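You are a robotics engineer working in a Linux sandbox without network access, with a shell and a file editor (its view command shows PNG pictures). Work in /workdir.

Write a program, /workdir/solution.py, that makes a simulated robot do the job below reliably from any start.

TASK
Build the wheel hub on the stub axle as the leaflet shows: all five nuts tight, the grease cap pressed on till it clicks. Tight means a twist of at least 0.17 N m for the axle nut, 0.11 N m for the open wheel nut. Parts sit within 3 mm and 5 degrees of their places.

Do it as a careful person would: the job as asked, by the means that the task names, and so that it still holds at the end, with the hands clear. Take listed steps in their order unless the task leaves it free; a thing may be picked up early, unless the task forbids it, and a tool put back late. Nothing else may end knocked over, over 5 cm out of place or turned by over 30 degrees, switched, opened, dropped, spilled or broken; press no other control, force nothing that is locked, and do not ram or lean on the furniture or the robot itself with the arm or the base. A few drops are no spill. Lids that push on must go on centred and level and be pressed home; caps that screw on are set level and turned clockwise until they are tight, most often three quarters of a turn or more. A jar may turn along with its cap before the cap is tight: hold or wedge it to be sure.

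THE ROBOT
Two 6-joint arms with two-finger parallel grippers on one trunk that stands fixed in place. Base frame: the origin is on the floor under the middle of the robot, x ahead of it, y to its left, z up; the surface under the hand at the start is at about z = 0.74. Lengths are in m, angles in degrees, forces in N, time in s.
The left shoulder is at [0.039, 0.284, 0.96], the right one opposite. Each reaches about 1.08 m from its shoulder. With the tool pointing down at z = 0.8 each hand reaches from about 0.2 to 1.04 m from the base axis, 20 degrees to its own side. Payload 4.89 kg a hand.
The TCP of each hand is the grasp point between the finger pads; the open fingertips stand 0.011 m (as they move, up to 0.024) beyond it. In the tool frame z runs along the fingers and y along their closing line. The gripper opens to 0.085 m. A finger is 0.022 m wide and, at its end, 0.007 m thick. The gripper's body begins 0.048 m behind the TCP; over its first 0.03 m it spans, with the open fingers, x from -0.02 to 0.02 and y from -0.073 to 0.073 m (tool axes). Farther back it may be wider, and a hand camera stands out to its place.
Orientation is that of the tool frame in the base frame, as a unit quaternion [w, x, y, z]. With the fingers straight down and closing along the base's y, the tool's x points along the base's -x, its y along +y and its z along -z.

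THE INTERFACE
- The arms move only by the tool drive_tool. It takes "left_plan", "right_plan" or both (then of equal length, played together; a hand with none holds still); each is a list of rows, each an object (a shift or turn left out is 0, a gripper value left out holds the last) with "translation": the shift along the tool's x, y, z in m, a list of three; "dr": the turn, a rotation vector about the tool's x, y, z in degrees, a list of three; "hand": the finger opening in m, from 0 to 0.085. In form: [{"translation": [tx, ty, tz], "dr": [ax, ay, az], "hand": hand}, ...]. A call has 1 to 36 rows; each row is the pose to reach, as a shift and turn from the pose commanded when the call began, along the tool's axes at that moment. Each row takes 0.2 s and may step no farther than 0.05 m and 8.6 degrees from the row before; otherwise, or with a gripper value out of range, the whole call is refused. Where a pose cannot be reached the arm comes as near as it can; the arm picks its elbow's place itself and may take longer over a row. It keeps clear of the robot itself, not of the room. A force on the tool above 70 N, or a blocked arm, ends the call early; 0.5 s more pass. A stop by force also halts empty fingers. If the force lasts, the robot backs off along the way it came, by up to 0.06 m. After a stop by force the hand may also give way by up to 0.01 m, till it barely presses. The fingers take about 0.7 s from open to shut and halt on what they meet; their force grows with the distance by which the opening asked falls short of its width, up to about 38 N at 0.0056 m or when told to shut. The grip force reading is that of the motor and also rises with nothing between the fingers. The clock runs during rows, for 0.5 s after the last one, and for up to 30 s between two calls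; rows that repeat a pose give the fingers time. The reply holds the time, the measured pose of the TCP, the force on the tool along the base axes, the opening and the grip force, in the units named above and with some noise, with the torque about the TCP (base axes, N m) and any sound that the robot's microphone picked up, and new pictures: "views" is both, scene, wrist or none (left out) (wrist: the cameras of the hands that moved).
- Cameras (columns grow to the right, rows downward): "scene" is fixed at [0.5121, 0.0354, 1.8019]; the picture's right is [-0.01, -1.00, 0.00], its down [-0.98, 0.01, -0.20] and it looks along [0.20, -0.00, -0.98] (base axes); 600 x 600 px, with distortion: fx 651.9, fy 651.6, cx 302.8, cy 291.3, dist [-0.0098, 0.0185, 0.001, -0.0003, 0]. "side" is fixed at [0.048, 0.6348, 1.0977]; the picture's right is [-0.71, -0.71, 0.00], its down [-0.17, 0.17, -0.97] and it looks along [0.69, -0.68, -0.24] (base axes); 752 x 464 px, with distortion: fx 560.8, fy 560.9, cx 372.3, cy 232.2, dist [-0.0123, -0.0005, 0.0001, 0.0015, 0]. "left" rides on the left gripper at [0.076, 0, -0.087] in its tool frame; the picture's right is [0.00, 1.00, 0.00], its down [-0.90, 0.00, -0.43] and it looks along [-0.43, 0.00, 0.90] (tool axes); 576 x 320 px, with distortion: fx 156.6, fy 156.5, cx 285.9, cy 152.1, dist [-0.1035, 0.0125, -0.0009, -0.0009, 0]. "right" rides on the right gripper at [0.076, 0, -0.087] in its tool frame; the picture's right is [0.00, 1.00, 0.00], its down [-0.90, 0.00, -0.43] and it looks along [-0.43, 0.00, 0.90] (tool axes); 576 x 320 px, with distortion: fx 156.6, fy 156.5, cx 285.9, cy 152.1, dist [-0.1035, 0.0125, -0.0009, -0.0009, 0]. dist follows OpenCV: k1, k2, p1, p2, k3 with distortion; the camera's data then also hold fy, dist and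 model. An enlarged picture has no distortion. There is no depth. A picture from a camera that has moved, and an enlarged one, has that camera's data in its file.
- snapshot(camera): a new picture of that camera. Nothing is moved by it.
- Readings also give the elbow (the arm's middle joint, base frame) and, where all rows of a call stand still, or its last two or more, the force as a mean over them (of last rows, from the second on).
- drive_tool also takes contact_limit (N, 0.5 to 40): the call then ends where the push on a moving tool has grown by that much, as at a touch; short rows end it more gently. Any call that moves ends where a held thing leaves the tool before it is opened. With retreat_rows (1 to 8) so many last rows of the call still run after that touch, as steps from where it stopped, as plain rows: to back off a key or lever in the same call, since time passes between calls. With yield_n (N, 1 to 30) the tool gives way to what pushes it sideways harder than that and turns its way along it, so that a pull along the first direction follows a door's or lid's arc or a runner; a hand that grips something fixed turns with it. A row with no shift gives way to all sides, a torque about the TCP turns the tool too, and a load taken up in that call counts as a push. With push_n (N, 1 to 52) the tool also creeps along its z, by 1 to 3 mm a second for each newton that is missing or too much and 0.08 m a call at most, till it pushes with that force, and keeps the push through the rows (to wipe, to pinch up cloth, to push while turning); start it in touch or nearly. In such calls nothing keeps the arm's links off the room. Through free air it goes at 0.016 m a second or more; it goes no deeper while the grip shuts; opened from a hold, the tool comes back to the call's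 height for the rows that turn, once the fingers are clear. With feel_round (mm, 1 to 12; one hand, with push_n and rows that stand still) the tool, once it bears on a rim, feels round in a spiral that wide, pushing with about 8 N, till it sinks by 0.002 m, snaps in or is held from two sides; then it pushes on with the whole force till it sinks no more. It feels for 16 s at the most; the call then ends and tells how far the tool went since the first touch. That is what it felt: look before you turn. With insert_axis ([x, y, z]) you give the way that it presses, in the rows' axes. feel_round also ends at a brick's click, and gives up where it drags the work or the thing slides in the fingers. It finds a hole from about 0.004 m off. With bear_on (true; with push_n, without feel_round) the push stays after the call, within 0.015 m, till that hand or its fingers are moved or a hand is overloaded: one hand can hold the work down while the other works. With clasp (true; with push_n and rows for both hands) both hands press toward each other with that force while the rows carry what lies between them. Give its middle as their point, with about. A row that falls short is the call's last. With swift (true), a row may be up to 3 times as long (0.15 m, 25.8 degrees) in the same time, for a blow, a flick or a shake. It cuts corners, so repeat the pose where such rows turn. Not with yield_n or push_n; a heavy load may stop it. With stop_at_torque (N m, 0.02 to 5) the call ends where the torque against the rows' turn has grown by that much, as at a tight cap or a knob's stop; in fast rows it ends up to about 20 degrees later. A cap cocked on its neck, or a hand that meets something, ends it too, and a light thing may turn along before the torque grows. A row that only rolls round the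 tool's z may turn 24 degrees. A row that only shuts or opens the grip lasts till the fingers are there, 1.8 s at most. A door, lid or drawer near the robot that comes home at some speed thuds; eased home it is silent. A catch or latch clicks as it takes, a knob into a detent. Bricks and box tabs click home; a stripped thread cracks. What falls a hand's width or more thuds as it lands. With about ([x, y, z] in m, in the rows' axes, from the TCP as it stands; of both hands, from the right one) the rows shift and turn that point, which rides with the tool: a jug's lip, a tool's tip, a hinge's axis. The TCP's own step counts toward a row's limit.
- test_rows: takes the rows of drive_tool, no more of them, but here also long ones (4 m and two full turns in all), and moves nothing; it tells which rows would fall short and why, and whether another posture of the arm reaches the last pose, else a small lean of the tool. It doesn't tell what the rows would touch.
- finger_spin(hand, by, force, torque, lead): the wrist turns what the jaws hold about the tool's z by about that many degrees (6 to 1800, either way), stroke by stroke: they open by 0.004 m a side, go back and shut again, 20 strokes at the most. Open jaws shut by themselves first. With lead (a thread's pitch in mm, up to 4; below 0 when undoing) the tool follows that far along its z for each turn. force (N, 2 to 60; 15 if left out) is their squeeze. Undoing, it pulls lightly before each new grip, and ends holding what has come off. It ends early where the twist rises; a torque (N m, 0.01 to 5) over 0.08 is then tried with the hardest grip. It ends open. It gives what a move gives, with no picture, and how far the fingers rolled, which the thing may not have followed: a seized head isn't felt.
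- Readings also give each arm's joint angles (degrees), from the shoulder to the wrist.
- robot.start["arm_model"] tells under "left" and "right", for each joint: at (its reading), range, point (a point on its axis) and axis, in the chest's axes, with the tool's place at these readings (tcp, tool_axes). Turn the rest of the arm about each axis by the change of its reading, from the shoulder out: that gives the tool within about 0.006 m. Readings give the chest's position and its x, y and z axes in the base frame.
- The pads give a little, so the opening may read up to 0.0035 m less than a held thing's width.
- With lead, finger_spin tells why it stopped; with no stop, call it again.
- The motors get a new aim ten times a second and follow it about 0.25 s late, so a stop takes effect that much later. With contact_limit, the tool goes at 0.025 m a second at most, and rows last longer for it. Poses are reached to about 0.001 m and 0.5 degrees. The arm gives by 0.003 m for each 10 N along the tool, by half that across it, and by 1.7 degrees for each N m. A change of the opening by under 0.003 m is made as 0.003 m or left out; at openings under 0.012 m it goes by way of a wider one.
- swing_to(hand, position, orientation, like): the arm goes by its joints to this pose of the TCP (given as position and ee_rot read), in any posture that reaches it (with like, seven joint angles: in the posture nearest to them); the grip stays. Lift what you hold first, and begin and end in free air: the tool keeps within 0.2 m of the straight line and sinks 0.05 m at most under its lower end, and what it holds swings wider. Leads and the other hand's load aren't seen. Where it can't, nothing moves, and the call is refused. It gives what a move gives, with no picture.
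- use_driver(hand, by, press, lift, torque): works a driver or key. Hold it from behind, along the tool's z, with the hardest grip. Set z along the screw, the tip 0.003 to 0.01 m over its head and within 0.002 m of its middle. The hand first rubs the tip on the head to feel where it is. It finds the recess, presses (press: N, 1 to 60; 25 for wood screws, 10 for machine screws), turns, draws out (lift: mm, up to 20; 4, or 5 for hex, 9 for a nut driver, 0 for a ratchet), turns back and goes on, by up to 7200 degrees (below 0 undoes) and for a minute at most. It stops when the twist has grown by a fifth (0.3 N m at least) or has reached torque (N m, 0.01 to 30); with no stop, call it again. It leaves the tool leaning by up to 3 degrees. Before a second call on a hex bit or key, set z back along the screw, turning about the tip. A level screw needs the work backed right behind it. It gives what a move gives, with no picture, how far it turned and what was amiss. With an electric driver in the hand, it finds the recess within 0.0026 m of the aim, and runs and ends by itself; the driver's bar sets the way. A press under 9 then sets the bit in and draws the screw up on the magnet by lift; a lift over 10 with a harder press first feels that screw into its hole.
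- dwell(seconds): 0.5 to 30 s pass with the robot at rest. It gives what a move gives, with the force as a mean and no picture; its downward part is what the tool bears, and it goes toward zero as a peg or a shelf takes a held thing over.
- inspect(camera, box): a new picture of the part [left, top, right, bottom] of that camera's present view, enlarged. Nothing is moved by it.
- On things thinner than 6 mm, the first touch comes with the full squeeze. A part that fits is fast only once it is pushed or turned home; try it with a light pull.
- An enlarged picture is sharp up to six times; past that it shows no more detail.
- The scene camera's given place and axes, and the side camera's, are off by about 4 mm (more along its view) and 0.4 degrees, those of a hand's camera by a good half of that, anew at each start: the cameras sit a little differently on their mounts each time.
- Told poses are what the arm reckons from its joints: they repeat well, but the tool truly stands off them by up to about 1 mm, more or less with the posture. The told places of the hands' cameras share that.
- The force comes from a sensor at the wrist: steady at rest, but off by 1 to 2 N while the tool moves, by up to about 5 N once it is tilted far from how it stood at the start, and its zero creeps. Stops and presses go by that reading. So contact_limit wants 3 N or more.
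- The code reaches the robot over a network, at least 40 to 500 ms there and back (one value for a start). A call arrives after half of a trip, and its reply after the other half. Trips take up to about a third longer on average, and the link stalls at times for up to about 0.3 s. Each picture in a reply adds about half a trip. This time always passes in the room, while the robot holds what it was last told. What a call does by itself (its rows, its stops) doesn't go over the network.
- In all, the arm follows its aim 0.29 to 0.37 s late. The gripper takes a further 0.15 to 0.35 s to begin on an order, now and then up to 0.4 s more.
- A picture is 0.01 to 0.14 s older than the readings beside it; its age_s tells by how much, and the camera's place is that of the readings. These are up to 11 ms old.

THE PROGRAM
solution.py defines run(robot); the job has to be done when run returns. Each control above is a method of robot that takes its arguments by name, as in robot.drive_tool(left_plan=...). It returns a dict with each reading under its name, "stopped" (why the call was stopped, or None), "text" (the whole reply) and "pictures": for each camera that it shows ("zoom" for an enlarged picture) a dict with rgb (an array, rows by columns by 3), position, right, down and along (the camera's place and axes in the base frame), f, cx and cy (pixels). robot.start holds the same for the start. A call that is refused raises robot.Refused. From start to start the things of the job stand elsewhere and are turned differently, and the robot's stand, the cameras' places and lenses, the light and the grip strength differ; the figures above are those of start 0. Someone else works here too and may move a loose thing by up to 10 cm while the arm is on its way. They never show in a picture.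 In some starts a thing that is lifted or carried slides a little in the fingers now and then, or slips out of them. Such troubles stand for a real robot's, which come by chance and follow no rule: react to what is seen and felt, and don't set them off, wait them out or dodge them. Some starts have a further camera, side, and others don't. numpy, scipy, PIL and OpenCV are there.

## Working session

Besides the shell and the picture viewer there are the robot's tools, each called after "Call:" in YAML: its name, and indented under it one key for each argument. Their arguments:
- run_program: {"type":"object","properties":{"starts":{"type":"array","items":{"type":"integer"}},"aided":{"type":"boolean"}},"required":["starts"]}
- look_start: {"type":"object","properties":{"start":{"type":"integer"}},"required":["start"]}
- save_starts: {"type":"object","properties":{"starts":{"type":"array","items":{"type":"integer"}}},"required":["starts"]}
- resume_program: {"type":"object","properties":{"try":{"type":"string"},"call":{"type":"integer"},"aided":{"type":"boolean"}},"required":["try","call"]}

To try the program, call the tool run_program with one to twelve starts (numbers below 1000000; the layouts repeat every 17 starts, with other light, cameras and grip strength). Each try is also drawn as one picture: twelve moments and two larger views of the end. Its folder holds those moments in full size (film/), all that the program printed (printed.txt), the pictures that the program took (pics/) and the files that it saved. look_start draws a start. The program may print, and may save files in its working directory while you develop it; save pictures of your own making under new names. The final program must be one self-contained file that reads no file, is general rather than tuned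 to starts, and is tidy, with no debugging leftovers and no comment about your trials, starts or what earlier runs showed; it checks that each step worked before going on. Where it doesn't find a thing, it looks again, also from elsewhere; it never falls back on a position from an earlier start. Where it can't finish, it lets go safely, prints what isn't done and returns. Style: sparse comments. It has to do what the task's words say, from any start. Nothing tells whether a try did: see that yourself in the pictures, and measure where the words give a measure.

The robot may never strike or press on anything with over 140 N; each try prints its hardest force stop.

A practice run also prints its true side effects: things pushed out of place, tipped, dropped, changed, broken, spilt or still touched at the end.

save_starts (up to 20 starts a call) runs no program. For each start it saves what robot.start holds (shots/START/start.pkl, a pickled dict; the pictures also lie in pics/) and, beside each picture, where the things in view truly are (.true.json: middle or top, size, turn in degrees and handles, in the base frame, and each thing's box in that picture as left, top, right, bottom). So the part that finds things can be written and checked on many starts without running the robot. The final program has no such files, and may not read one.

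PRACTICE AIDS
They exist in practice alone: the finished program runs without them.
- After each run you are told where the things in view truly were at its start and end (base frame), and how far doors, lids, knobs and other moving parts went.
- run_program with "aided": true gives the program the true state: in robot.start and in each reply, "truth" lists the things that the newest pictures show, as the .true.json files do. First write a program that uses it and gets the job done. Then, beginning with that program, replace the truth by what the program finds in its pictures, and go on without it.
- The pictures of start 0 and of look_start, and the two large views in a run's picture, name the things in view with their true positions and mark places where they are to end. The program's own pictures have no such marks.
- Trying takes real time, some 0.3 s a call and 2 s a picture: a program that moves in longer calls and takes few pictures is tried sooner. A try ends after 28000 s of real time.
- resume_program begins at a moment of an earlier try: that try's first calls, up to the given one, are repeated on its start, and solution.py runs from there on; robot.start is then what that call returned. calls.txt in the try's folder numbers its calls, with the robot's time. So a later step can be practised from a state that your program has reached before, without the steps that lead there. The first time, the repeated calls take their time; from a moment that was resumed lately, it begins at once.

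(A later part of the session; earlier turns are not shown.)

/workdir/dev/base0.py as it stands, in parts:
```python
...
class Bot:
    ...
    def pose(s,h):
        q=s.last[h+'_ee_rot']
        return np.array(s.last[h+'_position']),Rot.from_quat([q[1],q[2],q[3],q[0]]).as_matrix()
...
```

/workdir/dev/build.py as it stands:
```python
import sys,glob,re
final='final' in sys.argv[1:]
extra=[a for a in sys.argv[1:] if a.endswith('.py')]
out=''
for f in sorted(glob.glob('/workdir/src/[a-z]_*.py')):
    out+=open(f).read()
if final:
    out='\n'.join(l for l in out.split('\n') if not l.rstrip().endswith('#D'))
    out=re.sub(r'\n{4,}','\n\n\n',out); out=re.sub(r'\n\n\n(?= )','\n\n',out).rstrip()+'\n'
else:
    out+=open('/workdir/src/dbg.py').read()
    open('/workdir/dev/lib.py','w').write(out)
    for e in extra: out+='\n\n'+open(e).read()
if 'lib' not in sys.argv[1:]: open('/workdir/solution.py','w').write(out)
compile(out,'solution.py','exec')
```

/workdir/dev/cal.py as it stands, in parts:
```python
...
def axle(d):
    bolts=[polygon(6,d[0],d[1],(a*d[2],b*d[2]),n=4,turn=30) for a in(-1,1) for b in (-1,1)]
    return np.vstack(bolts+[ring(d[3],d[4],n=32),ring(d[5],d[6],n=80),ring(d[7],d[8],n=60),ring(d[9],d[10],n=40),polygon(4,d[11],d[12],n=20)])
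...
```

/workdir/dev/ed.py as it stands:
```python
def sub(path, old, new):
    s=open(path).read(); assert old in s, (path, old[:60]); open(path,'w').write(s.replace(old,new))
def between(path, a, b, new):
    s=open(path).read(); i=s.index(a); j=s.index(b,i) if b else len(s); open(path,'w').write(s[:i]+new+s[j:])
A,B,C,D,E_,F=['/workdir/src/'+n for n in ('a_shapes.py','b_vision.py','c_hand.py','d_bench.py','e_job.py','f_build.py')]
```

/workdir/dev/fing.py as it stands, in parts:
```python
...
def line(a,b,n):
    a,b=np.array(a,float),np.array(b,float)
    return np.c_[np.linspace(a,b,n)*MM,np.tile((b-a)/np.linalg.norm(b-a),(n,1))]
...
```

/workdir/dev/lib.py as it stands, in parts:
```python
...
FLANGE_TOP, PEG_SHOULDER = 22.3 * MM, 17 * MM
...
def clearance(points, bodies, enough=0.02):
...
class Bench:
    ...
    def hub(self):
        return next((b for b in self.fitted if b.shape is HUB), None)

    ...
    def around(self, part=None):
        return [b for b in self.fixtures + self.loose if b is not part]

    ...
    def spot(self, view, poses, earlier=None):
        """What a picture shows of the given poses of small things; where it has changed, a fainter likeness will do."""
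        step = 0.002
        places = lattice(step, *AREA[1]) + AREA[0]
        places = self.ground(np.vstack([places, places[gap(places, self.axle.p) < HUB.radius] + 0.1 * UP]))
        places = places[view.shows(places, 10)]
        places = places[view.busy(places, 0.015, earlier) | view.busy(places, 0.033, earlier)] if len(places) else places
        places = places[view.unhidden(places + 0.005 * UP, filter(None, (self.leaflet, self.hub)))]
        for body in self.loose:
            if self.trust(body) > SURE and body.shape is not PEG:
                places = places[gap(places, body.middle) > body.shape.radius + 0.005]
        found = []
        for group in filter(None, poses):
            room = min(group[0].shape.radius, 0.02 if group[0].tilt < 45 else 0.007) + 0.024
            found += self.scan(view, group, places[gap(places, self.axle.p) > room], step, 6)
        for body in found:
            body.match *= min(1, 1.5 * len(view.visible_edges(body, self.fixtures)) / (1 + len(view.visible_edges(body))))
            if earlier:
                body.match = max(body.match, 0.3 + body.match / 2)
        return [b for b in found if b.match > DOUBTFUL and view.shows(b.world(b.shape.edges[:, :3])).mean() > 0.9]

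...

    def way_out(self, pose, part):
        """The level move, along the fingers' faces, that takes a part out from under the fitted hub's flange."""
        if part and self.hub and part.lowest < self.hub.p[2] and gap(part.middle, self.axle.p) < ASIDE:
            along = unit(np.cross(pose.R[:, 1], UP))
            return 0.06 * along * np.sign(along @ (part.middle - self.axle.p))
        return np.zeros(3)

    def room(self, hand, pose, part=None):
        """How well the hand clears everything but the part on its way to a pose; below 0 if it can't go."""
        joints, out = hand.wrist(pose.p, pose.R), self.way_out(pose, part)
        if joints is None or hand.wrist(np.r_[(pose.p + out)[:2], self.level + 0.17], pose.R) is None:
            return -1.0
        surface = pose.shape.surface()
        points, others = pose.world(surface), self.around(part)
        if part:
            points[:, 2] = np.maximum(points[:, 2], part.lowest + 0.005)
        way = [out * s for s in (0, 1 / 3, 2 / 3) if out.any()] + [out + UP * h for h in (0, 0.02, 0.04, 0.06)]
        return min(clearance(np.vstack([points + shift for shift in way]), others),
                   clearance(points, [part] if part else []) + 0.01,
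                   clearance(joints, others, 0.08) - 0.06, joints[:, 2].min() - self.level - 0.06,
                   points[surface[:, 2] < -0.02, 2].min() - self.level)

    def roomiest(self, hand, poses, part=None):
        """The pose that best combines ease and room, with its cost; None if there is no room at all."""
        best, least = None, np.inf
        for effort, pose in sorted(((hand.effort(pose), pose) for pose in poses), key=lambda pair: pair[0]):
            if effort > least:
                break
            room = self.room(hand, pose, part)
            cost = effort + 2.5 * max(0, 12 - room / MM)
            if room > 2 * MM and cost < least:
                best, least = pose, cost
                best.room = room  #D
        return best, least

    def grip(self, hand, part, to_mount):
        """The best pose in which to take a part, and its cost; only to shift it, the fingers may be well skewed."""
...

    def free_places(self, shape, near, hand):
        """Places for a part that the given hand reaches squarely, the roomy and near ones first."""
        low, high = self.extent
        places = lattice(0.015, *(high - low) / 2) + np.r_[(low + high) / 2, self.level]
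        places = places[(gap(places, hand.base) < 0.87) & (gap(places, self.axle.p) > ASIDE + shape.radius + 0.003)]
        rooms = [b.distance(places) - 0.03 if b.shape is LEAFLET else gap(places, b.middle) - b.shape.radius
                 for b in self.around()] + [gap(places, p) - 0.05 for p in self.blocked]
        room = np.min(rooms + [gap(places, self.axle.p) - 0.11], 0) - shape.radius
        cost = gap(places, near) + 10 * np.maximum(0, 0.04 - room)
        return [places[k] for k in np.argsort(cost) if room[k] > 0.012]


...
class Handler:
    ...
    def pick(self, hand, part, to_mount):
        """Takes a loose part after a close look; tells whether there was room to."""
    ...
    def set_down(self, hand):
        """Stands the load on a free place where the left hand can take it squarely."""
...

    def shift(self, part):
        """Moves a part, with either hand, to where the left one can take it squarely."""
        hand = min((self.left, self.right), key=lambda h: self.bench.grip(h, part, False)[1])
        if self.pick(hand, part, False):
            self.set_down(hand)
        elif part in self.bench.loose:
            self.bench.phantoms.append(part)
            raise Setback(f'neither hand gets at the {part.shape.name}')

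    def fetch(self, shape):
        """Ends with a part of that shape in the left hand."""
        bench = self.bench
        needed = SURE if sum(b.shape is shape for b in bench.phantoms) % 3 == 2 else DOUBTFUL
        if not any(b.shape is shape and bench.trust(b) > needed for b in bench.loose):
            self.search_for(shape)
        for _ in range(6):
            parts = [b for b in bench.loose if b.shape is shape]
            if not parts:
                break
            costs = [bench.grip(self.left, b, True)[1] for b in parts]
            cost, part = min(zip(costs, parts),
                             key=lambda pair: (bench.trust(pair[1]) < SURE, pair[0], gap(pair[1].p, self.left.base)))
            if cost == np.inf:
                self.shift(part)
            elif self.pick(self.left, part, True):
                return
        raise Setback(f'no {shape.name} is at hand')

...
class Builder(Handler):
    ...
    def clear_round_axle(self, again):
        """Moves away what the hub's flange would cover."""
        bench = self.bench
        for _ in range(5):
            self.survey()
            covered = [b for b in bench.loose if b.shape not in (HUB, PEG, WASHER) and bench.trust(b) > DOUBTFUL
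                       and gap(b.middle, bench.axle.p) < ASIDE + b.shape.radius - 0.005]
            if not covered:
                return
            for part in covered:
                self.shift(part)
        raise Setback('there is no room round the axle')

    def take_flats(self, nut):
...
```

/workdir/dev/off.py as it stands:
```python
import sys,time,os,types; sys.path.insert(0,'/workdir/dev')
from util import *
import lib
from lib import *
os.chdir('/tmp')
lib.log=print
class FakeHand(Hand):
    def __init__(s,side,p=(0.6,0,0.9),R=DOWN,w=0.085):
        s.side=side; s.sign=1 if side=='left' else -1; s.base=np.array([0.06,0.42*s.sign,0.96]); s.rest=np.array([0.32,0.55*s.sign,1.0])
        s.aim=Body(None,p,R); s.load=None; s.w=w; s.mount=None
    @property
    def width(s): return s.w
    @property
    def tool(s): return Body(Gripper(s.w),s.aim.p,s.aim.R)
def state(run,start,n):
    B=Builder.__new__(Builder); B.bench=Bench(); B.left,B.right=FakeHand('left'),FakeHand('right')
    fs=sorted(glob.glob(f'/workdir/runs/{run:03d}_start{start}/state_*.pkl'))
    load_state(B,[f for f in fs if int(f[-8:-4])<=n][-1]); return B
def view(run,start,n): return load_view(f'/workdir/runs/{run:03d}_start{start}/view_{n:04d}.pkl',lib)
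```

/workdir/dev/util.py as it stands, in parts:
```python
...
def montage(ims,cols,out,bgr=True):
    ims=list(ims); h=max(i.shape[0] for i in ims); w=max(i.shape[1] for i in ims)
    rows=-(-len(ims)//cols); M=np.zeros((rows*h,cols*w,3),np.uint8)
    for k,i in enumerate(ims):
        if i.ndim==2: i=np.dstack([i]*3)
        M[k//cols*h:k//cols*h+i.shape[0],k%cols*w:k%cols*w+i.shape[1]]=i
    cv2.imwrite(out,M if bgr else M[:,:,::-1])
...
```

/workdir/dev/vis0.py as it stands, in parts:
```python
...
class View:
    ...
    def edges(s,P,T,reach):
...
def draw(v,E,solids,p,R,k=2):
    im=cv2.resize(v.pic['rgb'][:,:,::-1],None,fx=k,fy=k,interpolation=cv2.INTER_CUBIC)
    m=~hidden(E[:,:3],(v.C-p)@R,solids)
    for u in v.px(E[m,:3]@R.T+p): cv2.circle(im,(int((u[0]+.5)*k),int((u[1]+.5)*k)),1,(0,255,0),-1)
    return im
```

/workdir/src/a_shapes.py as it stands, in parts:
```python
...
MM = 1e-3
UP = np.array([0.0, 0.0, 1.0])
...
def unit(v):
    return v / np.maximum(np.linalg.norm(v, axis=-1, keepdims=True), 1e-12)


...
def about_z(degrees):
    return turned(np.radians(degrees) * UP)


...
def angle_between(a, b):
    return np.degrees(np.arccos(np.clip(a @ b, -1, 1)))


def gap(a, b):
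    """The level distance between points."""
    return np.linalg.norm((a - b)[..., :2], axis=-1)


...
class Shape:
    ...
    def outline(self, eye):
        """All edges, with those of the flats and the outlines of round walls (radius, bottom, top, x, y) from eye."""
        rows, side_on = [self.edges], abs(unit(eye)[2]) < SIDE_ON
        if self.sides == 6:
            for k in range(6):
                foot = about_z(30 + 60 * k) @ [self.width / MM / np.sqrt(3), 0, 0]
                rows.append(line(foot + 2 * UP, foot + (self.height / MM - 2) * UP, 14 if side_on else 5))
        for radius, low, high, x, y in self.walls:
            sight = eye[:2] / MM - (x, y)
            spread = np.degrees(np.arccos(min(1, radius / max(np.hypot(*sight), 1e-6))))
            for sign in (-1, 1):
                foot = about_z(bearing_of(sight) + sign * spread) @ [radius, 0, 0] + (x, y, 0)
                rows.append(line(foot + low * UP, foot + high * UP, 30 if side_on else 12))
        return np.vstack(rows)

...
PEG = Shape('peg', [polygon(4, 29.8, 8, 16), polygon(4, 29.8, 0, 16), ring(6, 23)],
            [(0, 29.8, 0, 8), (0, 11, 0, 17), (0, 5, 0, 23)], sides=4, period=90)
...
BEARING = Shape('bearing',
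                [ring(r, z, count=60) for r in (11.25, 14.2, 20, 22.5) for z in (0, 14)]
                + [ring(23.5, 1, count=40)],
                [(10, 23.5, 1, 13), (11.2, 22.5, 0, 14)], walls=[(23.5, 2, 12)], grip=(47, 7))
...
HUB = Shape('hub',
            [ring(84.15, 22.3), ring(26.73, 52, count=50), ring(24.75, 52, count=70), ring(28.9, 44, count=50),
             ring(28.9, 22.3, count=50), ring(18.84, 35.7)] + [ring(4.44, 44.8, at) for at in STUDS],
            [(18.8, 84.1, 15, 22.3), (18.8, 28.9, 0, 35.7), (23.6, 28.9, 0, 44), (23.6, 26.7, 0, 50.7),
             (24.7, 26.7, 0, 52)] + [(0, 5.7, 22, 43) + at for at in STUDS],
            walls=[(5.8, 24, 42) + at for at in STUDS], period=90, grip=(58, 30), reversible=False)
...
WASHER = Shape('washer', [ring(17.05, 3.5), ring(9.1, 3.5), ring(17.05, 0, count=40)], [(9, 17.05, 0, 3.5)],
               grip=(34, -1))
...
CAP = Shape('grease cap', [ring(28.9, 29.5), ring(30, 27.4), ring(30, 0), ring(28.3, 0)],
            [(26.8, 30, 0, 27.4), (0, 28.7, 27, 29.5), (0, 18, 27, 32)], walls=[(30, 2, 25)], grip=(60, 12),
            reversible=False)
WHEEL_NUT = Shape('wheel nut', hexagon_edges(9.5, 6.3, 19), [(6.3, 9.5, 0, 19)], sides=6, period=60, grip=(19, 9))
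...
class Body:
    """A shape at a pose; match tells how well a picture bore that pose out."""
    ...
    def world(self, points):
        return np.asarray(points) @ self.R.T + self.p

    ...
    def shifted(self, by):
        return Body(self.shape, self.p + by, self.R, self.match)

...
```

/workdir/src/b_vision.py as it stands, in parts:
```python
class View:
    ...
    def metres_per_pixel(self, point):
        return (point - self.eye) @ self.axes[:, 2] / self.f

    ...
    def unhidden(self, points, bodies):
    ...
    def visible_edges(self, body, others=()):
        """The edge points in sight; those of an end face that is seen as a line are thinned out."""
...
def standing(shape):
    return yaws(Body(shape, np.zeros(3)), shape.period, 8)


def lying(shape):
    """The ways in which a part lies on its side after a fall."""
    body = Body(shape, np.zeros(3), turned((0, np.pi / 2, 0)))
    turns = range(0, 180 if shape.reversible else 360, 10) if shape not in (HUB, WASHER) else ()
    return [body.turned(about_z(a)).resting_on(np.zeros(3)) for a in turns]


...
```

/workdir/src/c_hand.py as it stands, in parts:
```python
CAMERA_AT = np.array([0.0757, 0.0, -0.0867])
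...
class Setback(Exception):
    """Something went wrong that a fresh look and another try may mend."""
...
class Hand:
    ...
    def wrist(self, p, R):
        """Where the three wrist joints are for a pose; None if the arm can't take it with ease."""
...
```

View /tmp/a.png

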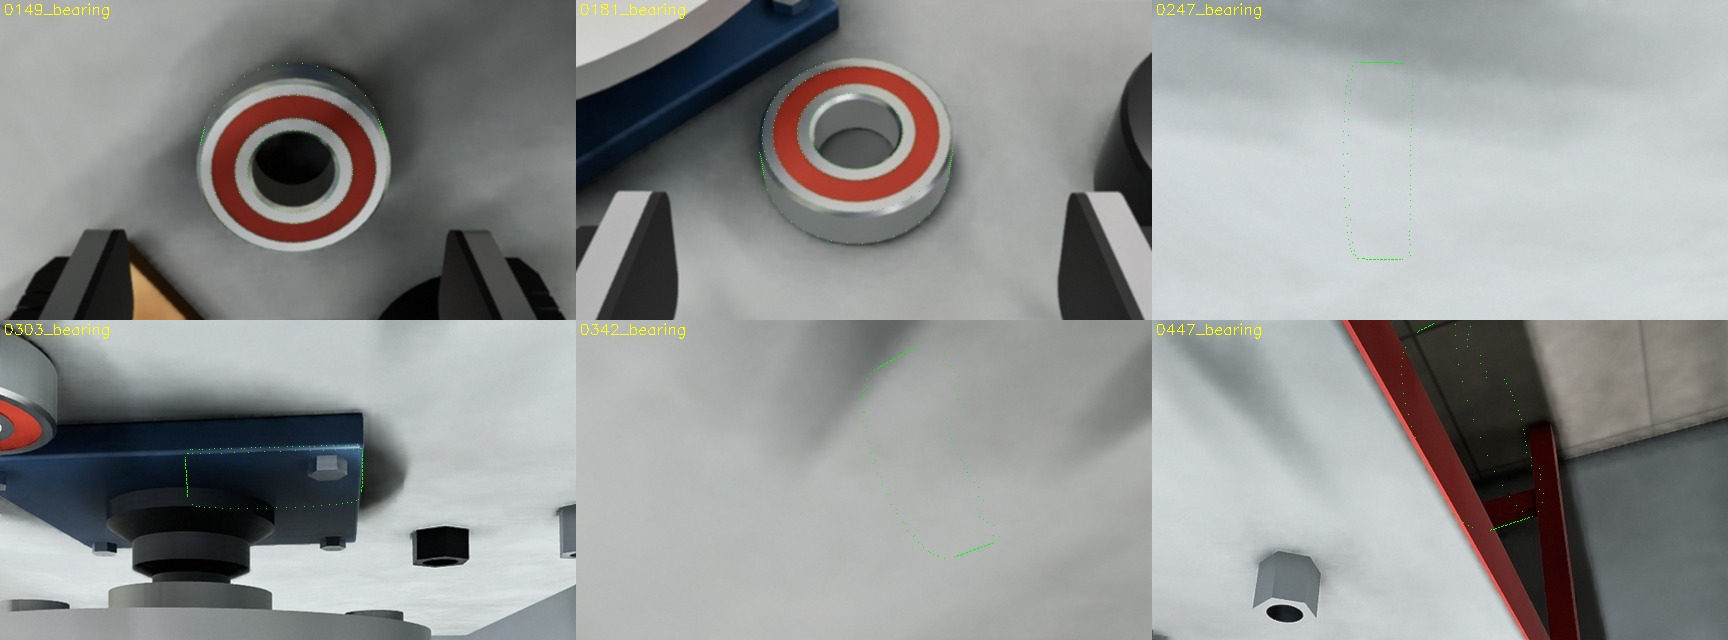

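View /tmp/b.png

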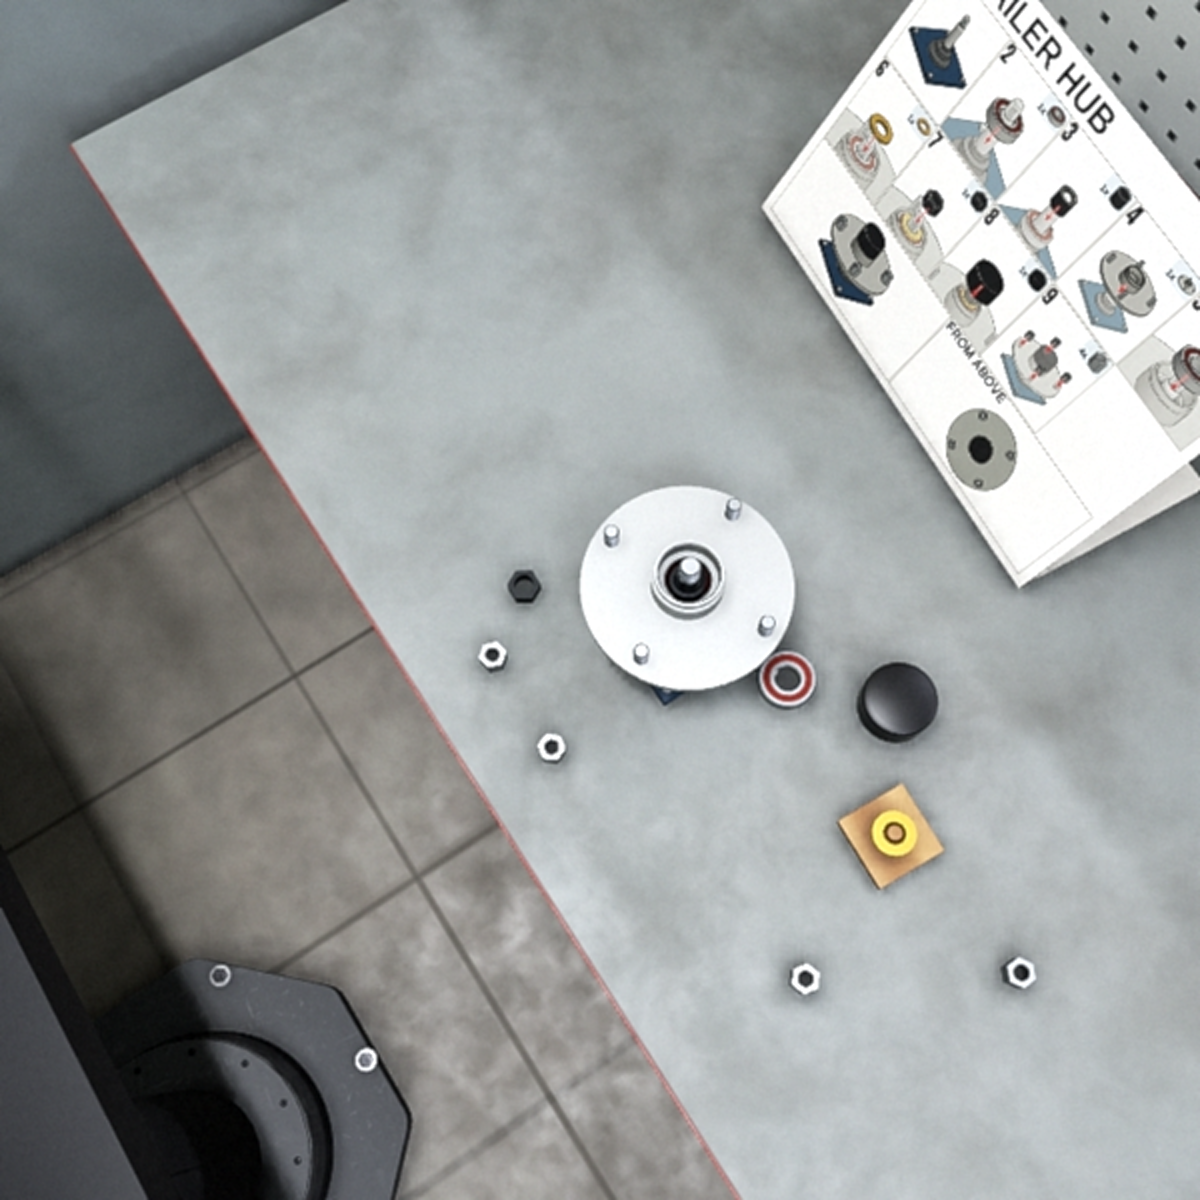

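```bash
cd /workdir && cat > /tmp/u1.py <<'E'
import sys; sys.path.insert(0,'/workdir/dev')
from off import *
lib.log=lambda *a:None
ims=[]
for n in list(range(229,244))+list(range(328,340))+list(range(411,445)):
    try: v=view(20,60,n)
    except Exception as e: continue
    B=state(20,60,n); b=B.bench
    t=time.time(); r=b.spot(v,[standing(BEARING),lying(BEARING)])
    r=[x for x in r if x.match>.6]
    print(n,f'{time.time()-t:.1f}',f'grain {v.grain:.1f}',[(x,len(v.visible_edges(x,b.fixtures)),round(v.metres_per_pixel(x.p)*1000,2)) for x in r])
    if any(x.tilt>20 for x in r): ims.append(v.draw(r,str(n),b.fixtures))
montage(ims[:9],3,'/tmp/a.png')
E
python3 /tmp/u1.py | cut -c1-420
```

```text
229 0.4 grain 1.5 []
230 0.6 grain 1.5 []
231 0.6 grain 1.5 [(<bearing [755.7   2.1 739.1] yaw -1.0 lean [0. 0.] m 0.82>, 238, np.float64(0.74)), (<bearing [ 713.9 -126.2  775.2] yaw -0.6 lean [ 0.9 90. ] m 0.63>, 133, np.float64(0.68))]
232 0.4 grain 1.5 []
233 0.7 grain 1.6 []
234 0.7 grain 1.7 [(<bearing [755.8   2.2 739. ] yaw -1.0 lean [0. 0.] m 0.80>, 238, np.float64(0.73)), (<bearing [793.   20.9 761.1] yaw -53.8 lean [74.6 50.3] m 0.60>, 123, np.float64(0.7))]
236 0.4 grain 1.5 []
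237 0.8 grain 1.5 []
238 0.3 grain 1.5 []
239 0.8 grain 1.5 []
241 0.3 grain 1.7 []
242 0.3 grain 1.5 []
243 0.4 grain 1.5 [(<bearing [ 626.3 -434.9  763. ] yaw 13.1 lean [-23.6  86.8] m 0.67>, 60, np.float64(0.75)), (<bearing [ 615.5 -445.7  764.4] yaw -172.5 lean [ 12.9 -89. ] m 0.64>, 62, np.float64(0.74)), (<bearing [ 619.2 -468.   765.3] yaw -168.5 lean [ 18.  -88.2] m 0.73>, 64, np.float64(0.76))]
329 0.3 grain 1.6 []
330 0.6 grain 1.5 []
331 0.6 grain 1.5 [(<bearing [756.    1.9 739. ] yaw -2.0 lean [0. 0.] m 0.79>, 239, np.float64(0.73)), (<bearing [ 713.9 -126.6  775.1] yaw -0.0 lean [ 0.1 90. ] m 0.63>, 133, np.float64(0.68))]
332 0.4 grain 1.6 []
333 0.6 grain 1.6 []
334 0.6 grain 1.8 [(<bearing [755.8   2.  739.1] yaw -1.1 lean [0. 0.] m 0.83>, 238, np.float64(0.72))]
336 0.3 grain 1.5 []
337 0.7 grain 1.5 []
338 0.3 grain 1.5 []
339 0.7 grain 1.5 [(<bearing [807.3 393.4 762.4] yaw 124.0 lean [-76.  -48.2] m 0.72>, 58, np.float64(0.74))]
412 0.3 grain 1.6 []
413 0.6 grain 1.5 [(<bearing [661.9  54.9 821.3] yaw 5.0 lean [ 1. 90.] m 0.63>, 133, np.float64(0.48))]
414 0.6 grain 1.5 [(<bearing [755.8   2.  739.2] yaw -1.2 lean [0. 0.] m 0.82>, 238, np.float64(0.73))]
415 0.3 grain 1.6 []
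416 0.7 grain 1.6 []
417 0.7 grain 1.7 [(<bearing [756.1   2.  739. ] yaw -1.7 lean [0. 0.] m 0.83>, 238, np.float64(0.72)), (<bearing [ 734.9 -121.2  774. ] yaw 84.7 lean [-89.3  11.3] m 0.62>, 133, np.float64(0.68))]
419 0.3 grain 1.5 []
420 0.8 grain 1.5 []
421 0.3 grain 1.5 []
422 0.7 grain 1.5 []
424 0.3 grain 1.7 []
425 0.3 grain 1.5 []
426 0.4 grain 1.5 [(<bearing [ 614.  -444.1  762.9] yaw -172.7 lean [ 12.7 -89.1] m 0.68>, 59, np.float64(0.73)), (<bearing [ 619.1 -473.   762.9] yaw 16.0 lean [-17.8  88.2] m 0.94>, 47, np.float64(0.76))]
427 0.3 grain 1.5 []
428 0.3 grain 1.5 [(<bearing [ 731.5 -179.3  768.4] yaw 86.9 lean [-89.5   9.7] m 0.67>, 134, np.float64(0.66))]
429 0.4 grain 1.5 [(<bearing [ 731.3 -179.4  768.4] yaw 84.2 lean [-89.3  11.4] m 0.67>, 135, np.float64(0.64)), (<bearing [ 734.  -139.8  768.8] yaw -95.7 lean [ 89.4 -10.5] m 0.63>, 133, np.float64(0.61)), (<bearing [ 732.9 -179.2  765.6] yaw 85.1 lean [-88.8  14.4] m 0.68>, 136, np.float64(0.64))]
431 0.6 grain 1.5 []
432 0.6 grain 1.7 [(<bearing [755.1   1.8 738.9] yaw -0.1 lean [-0. -0.] m 0.74>, 145, np.float64(0.65))]
433 0.5 grain 2.0 [(<bearing [902.1 -73.9 762.5] yaw -140.2 lean [ 59.9 -67.2] m 0.64>, 64, np.float64(0.74))]
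434 0.5 grain 1.5 []
435 0.5 grain 1.7 [(<bearing [755.    1.8 738.8] yaw -0.1 lean [-0. -0.] m 0.73>, 145, np.float64(0.65))]
436 0.5 grain 1.9 [(<bearing [980.4 205.4 762.4] yaw 113.1 lean [-83.8 -32.9] m 0.61>, 59, np.float64(0.74))]
438 0.3 grain 1.5 []
439 0.6 grain 1.5 [(<bearing [755.1   3.7 738.8] yaw 1.0 lean [-0. -0.] m 0.79>, 282, np.float64(0.66)), (<bearing [749.9  -8.3 760.9] yaw -123.8 lean [ 75.9 -48.4] m 0.63>, 133, np.float64(0.61))]
440 0.8 grain 1.8 [(<bearing [487.4  -9.  762.6] yaw -107.2 lean [ 85.3 -28.6] m 0.62>, 88, np.float64(0.73)), (<bearing [487.  -27.5 760.6] yaw -97.5 lean [ 89.  -13.3] m 0.68>, 133, np.float64(0.72))]
441 0.3 grain 1.5 []
442 0.6 grain 1.6 [(<bearing [755.2   3.8 738.6] yaw 1.7 lean [-0. -0.] m 0.77>, 282, np.float64(0.67))]
443 0.7 grain 2.0 [(<bearing [487.4  -9.2 762.5] yaw -107.2 lean [ 84.9 -29.8] m 0.72>, 89, np.float64(0.74)), (<bearing [488.4 -82.8 762.7] yaw 89.9 lean [-90.    0.3] m 0.64>, 140, np.float64(0.68)), (<bearing [487.2 -28.4 761.5] yaw 76.4 lean [-87.7  19.9] m 0.61>, 133, np.float64(0.73)), (<bearing [486.2   5.3 762.6] yaw -64.5 lean [ 84.  -32.4] m 0.83>, 59, np.float64(0.75))]
```

View /tmp/a.png

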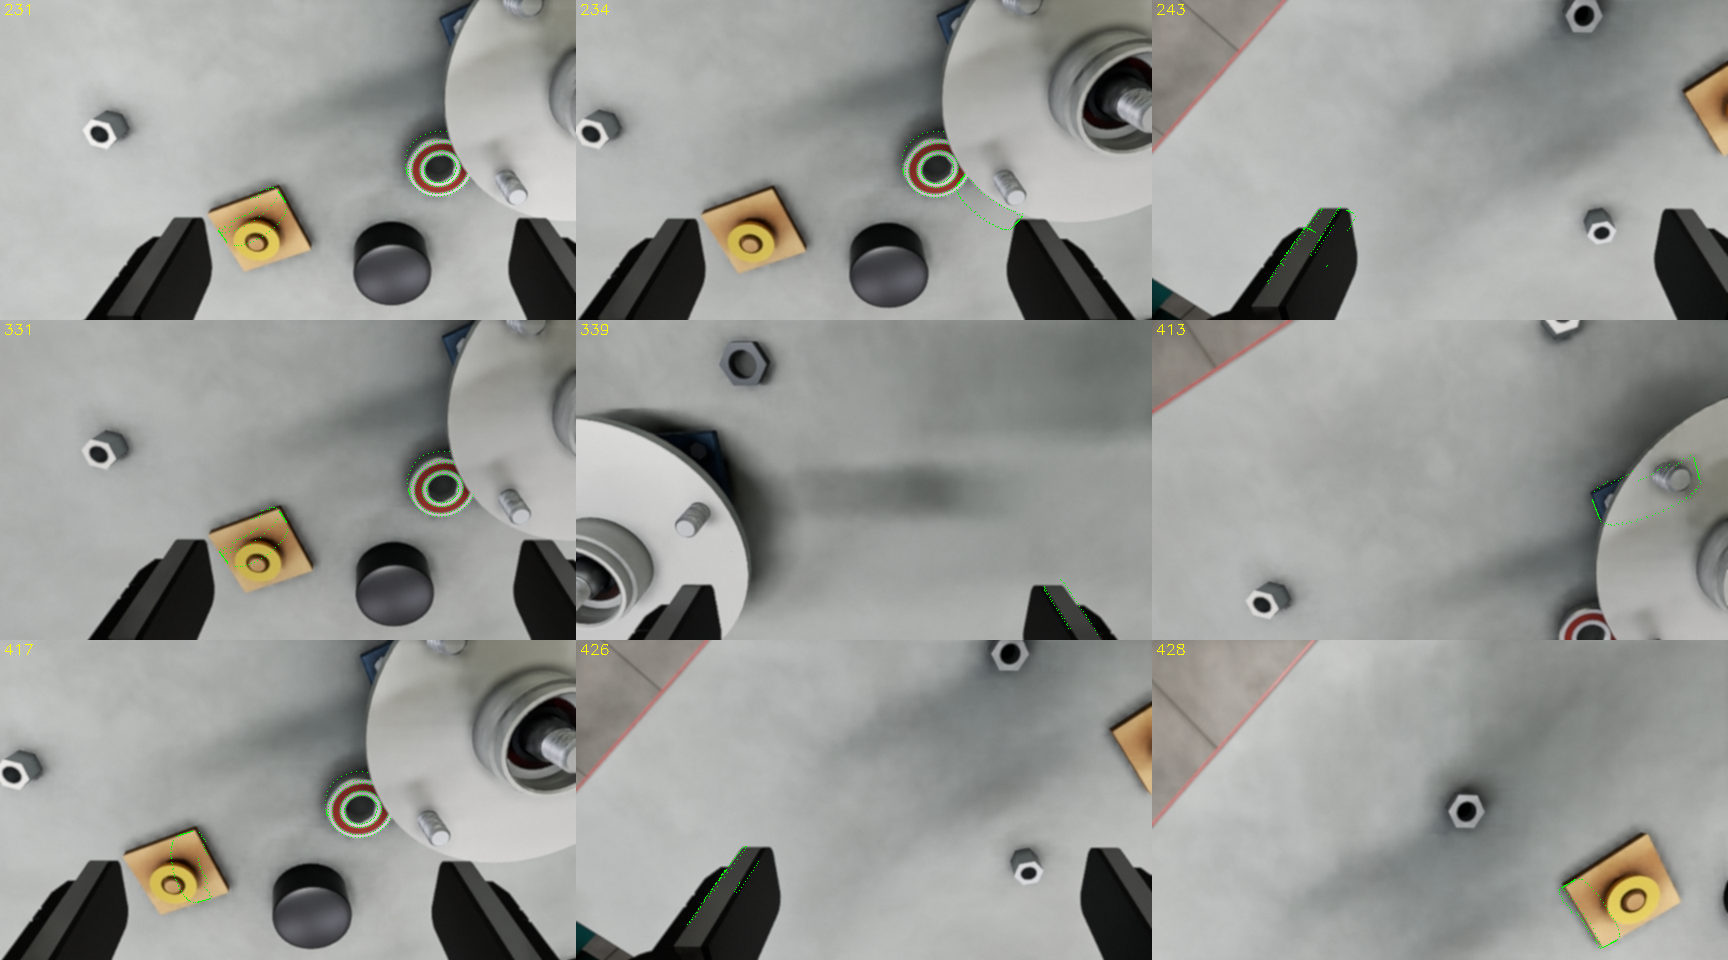

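```bash
cd /workdir && python3 - <<'E'
import sys; sys.path.insert(0,'dev')
from ed import *
sub(A,"rows.append(line(foot + low * UP, foot + high * UP, 30 if side_on else 12))","rows.append(line(foot + low * UP, foot + high * UP, high - low if side_on else 12))")
sub(D,"""            body.match *= min(1, 1.5 * len(view.visible_edges(body, self.fixtures)) / (1 + len(view.visible_edges(body))))
""","""            body.match *= min(1, 1.5 * view.unhidden(body.world(body.shape.edges[:, :3]), self.fixtures).mean())
""")
between(D,"    def way_out(","    def roomiest(",'''    def way_out(self, pose, part):
        """The shortest level move, along the fingers' faces, that takes them and a part from under the flange."""
        if not (part and self.hub and part.lowest < self.hub.p[2] and gap(part.middle, self.axle.p) < 0.15):
            return np.zeros(3)
        points = np.vstack([pose.world(pose.shape.surface()), part.world(part.shape.edges[:, :3])])
        points = points[points[:, 2] < self.hub.p[2] + FLANGE_TOP]
        along = unit(np.cross(pose.R[:, 1], UP))
        moves = np.outer(np.arange(0, 0.07, 0.012), along * np.sign(along @ (part.middle - self.axle.p)))
        return next((out for out in moves if gap(points + out, self.axle.p).min() > HUB.radius + 0.006), moves[-1])

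    def room(self, hand, pose, part=None):
        """How well the hand clears everything but the part on its way to a pose; below 0 if it can't go."""
        joints = hand.wrist(pose.p, pose.R)
        if joints is None:
            return -1.0
        out, surface = self.way_out(pose, part), pose.shape.surface()
        if hand.wrist(np.r_[(pose.p + out)[:2], self.level + 0.17], pose.R) is None:
            return -1.0
        points, others = pose.world(surface), self.around(part)
        if part:
            points[:, 2] = np.maximum(points[:, 2], part.lowest + 0.005)
            sight = np.linspace(part.middle, pose.world(CAMERA_AT) + out + 0.045 * UP, 40)
            if self.hub and clearance(sight, [self.hub]) < 0:
                return -1.0
        way = [out * s for s in (0, 1 / 3, 2 / 3) if out.any()] + [out + UP * h for h in (0, 0.02, 0.04, 0.06)]
        return min(clearance(np.vstack([points + shift for shift in way]), others),
                   clearance(points, [part] if part else []) + 0.01,
                   clearance(joints, others, 0.08) - 0.06, joints[:, 2].min() - self.level - 0.06,
                   points[surface[:, 2] < -0.02, 2].min() - self.level)

''')
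E
python3 dev/build.py lib; cat > dev/cover.py <<'E'
import sys; sys.path.insert(0,'/workdir/dev')
from off import *
lib.log=lambda *a:None
run,s,n=map(int,sys.argv[1].split(':'))
B=state(run,s,n); b=B.bench; print('axle',b.axle,'leaflet',b.leaflet)
for sh,ly in ((BEARING,0),(CAP,0),(WHEEL_NUT,0),(WHEEL_NUT,1)):
    print(sh.name,'lying'*ly)
    for R in (75,85,95,105,115,125):
        row=''; t=time.time()
        for a in range(0,360,30):
            p=b.axle.p+about_z(a)@[R*MM,0,0]
            part=(lying(sh)[(a*7//30+R)%18] if ly else Body(sh,np.zeros(3),about_z(a*.37+R))).shifted(p); b.loose=[part]
            if clearance(part.world(sh.edges[:,:3]),b.fixtures)<0.001: row+='    -'; continue
            g=[b.grip(h,part,False) for h in (B.left,B.right)]; k=int(np.argmin([c for _,c in g]))
            row+='    X' if g[k][0] is None else f'  {"LR"[k]}{angle_between(g[k][0].R[:,2],-UP):02.0f}'
        print(f'{R:4d}',row,f'{(time.time()-t)/12:.1f}s',flush=True)
E
python3 - <<'E'
import sys; sys.path.insert(0,'/workdir/dev')
from off import *
B=state(20,60,183); b=B.bench
part=[x for x in b.loose if x.shape is BEARING][0]; print(part)
for h in (B.left,B.right):
    t=time.time(); g,c=b.grip(h,part,False); print(g,c,g and g.room,g and b.way_out(g,part),time.time()-t)
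E
timeout 550 python3 dev/cover.py 20:60:183
```

```text
<bearing [755.2   3.3 739.1] yaw -0.0 lean [-0.  0.] m 0.99>
<tool [755.8   1.6 764.9] yaw 110.0 lean [8.5 3.1] m 0.00> 24.175319374622035 0.007065632174639264 [ 0.   -0.01  0.  ] 0.8155810832977295
<tool [756.4  -0.  765.9] yaw 110.0 lean [16.9  6.2] m 0.00> 23.225062457552987 0.011575256832478037 [ 0.   -0.01  0.  ] 0.7997610569000244
axle <stub axle [721.6  99.6 739.3] yaw 0.1 lean [0. 0.] m 0.00> leaflet <leaflet [1078.5  159.4  748.7] yaw -5.0 lean [0.3 0.1] m 0.97>
bearing 
  75     -    -    -    -    -    -    -    -    -    -    -    - 0.0s
  85     X    -    -  L45    -    -  L36    -    -  R36    -    - 0.7s
  95     X    -    -  L27    -    -  L27    -    -  L27    -    - 0.6s
 105   L09  L09  L09  L09  L09  L09  L09  R09  R09  L09  L09  R36 1.1s
 115   L09  L00  L00  L00  L00  L00  L00  R00  R00  R00  R00  L00 0.5s
 125   L00  L00  L00  L00  L00  L00  L00  R00  R00  R00  R00  L00 0.3s
grease cap 
  75     -    -    -    -    -    -    -    -    -    -    -    - 0.0s
  85     -    -    -    -    -    -    -    -    -    -    -    - 0.0s
  95     X    -    -  L27    -    -  L27    -    -  R27    -    - 0.6s
 105   L00  L09    -  L09  L09    -  L09  R09    -  L09  L09    - 0.7s
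 115   L00  L00  L00  L00  L00  L00  L00  R00  R00  R00  R00  L00 0.5s
 125   L00  L00  L00  L00  L00  L00  L00  R00  R00  L00  L00  L00 0.3s
wheel nut 
  75     X    -    -  L54    -    -  R54    -    -  R54    -    - 0.1s
  85     X    X  L36  L45  L45  R45  L36  R36  L45  R36  R36    X 0.4s
  95     X    X  L54  L18  L18  L36  R18  R18  L45  R36  R18    X 0.4s
 105   L09  L09  L18  L27  L09  L09  R18  R09  R09  L18  L09    X 0.2s
 115   L09  L00  L00  L18  L00  L00  L18  R00  R00  R09  L09  L00 0.1s
 125   L00  L00  L00  L00  L00  L00  L00  R00  R00  R00  L00  L00 0.1s
wheel nut lying
  75     X    -    -    X    -    -  L45    -    -    X    -    - 0.1s
  85     X    X  L54  L45    -    -  R36  L54    -  R54  R36    X 0.2s
  95     X  L18  L54  L36    X  L36  R27  L36  R36  R54  R18    X 0.2s
 105     X  L09  L45  L09  L45  L36  R36  R27  R27  R36  R36  R36 0.2s
 115   L09  L09  L36  L36  L45  L00  L45  R36  R36  R09  L09    X 0.1s
 125   L00  L36  L54  L00  L36  L36  R36  R00  R36  R36  R09  L00 0.1s
```

```bash
cd /workdir && python3 - <<'E'
import sys; sys.path.insert(0,'dev')
from ed import *
sub(D,"    def free_places(",'''    def hindrances(self, hands, part):
        """The loose parts, nearest first, without which one of the hands would get at a part."""
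        loose = self.loose
        near = [b for b in loose if b is not part and b.shape not in (PEG, WASHER)
                and gap(b.middle, part.middle) < 0.1 + b.shape.radius]
        self.loose = [b for b in loose if b not in near]
        freed = near and any(self.grip(hand, part, False)[0] for hand in hands)
        self.loose = loose
        return sorted(near, key=lambda b: gap(b.middle, part.middle) - b.shape.radius) if freed else []

    def free_places(''')
between(E_,"    def shift(self, part):","    def fetch(",'''    def shift(self, part):
        """Moves a part, or else what is in its way, to where the left hand can take it squarely."""
        bench, hands = self.bench, (self.left, self.right)
        for thing in [part] + bench.hindrances(hands, part):
            costs = [bench.grip(hand, thing, False)[1] for hand in hands]
            if min(costs) < np.inf:
                hand = hands[np.argmin(costs)]
                if thing is not part:
                    bench.blocked += [part.middle, thing.middle]
                if self.pick(hand, thing, False):
                    self.set_down(hand)
                return
        bench.phantoms.append(part)
        raise Setback(f'neither hand gets at the {part.shape.name}')

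''')
sub(F,"""            for part in covered:
                self.shift(part)
""","""            for part in covered:
                if part in bench.loose:
                    self.shift(part)
""")
E
cat dev/mkres.py; cat dev/x_under.py; ls runs/020_start60/state_*; sed -n 150,158p runs/020_start60/calls.txt | cut -c1-150
```

```text
import sys
run,start,st,step=sys.argv[1:5]
d=f'/workdir/runs/{int(run):03d}_start{start}'
open('/workdir/dev/x_res.py','w').write(f'''
def hook(B, steps):
    import glob
    load_state(B, '{d}/state_{int(st):04d}.pkl')
    for h in (B.left, B.right):
        if h.width > 0.07 or h.load and abs(h.width - h.load.shape.width) > 0.005: h.load = None
    n = sorted(glob.glob('{d}/view_*s0.pkl'))[0][:-5]
    for f in sorted(glob.glob(n + '*.pkl'), key=lambda f: int(f[len(n):-4]))[1:]:
        s = pickle.load(open(f, 'rb'))
        B.first_tiles.append(dict(rgb=cv2.imdecode(s['rgb'], 1), f=s['f'], cx=s['cx'], cy=s['cy'], position=s['eye'] + B.scene_error, right=s['axes'][:, 0], down=s['axes'][:, 1], along=s['axes'][:, 2]))
    B.bench.extent = np.minimum(B.bench.extent[0], B.bench.axle.p[:2] + WORKPLACE[0]), np.maximum(B.bench.extent[1], B.bench.axle.p[:2] + WORKPLACE[1])
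    k = [s[0] for s in steps].index('{step}')
    pre = [('survey', lambda again: (B.let_go(), B.survey()))] if {len(sys.argv) > 5 and 'survey' in sys.argv[5:]} else []
    return pre + steps[k:k + {next((a for a in sys.argv[5:] if a.isdigit()), 99)}]
''')
def hook(B, steps):
    b, h = B.bench, B.left
    def plant(again):
        rng = np.random.default_rng(int(b.axle.p[0] * 1e7) % 1000 + again)
        angles = list(rng.permutation([65, 125, 180, 235, 295]))
        planted = []
        for shape, lay in ((WHEEL_NUT, False), (WHEEL_NUT, True), (WHEEL_NUT, rng.random() < 0.5), ([CAP, AXLE_NUT, BEARING][rng.integers(3)], False)):
            keep_out = [x for x in b.loose if gap(x.middle, b.axle.p) < 0.13 and x.shape is shape]
            import copy
            for x in keep_out: x.shape = copy.copy(shape)
            B.fetch(shape)
            for x in keep_out: x.shape = shape
            done = False
            for a in list(angles):
                for _ in range(12):
                    p = b.axle.p + about_z(a + rng.uniform(-20, 20)) @ [rng.uniform(0.068, 0.09) + shape.radius, 0, 0]
                    if min(x.distance((p + UP * 0.005)[None])[0] for x in b.around()) < shape.radius + 0.006: continue
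                    if lay:
                        poses = []
                        for yaw in range(0, 360, 20):
                            R = attitude(yaw) @ turned((0, np.radians(55), 0)); load = h.load.carried_by(Body(None, np.zeros(3), R))
                            poses.append(Body(Gripper(h.width + PLAY), load.resting_on(p + UP * 0.006).p - load.p, R))
                    else:
                        poses = [h.holding(p, yaw) for yaw in range(0, 360, 20)]
                    pose = b.roomiest(h, poses)[0]
                    if pose:
                        B.travel(h, pose.p + UP * 0.03, pose.R); h.move(pose.p, pose.R, 0.004, contact_limit=5); h.release()
                        b.loose.append(Body(shape, p, match=0.9)); angles.remove(a); done = True
                        log('##### planted', shape.name, lay, p * 1000, gap(p, b.axle.p) * 1000); print('planted', shape.name, lay, round(a), round(gap(p, b.axle.p) * 1000))
                        break
                if done: break
            if not done: B.set_down(h)
    def get_out(again):
        if not again: B.survey()
        for shape in b.unfound():
            if not any(x.shape is shape and SURE >= b.trust(x) > DOUBTFUL for x in b.loose):
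                log('##### searching', shape.name); B.search_for(shape)
        for _ in range(8):
            near = [x for x in b.loose if x.shape not in (HUB, PEG, WASHER) and gap(x.middle, b.axle.p) < ASIDE and b.trust(x) > DOUBTFUL]
            if not near: break
            B.shift(near[0]); print('shifted', near[0].shape.name)
    return steps[:2] + steps[2:4] + [('plant', plant), steps[4], ('get out', get_out), ('again', get_out)]
runs/020_start60/state_0000.pkl
runs/020_start60/state_0025.pkl
runs/020_start60/state_0043.pkl
runs/020_start60/state_0061.pkl
runs/020_start60/state_0128.pkl
runs/020_start60/state_0146.pkl
runs/020_start60/state_0153.pkl
runs/020_start60/state_0181.pkl
runs/020_start60/state_0205.pkl
runs/020_start60/state_0247.pkl
runs/020_start60/state_0275.pkl
runs/020_start60/state_0303.pkl
runs/020_start60/state_0342.pkl
runs/020_start60/state_0366.pkl
runs/020_start60/state_0388.pkl
runs/020_start60/state_0447.pkl
150 333.5 s drive_tool
151 336.6 s drive_tool
152 338.8 s drive_tool
153 340.1 s drive_tool
154 341.9 s drive_tool
155 345.0 s drive_tool
156 350.0 s drive_tool
157 350.4 s inspect
158 351.0 s inspect
```

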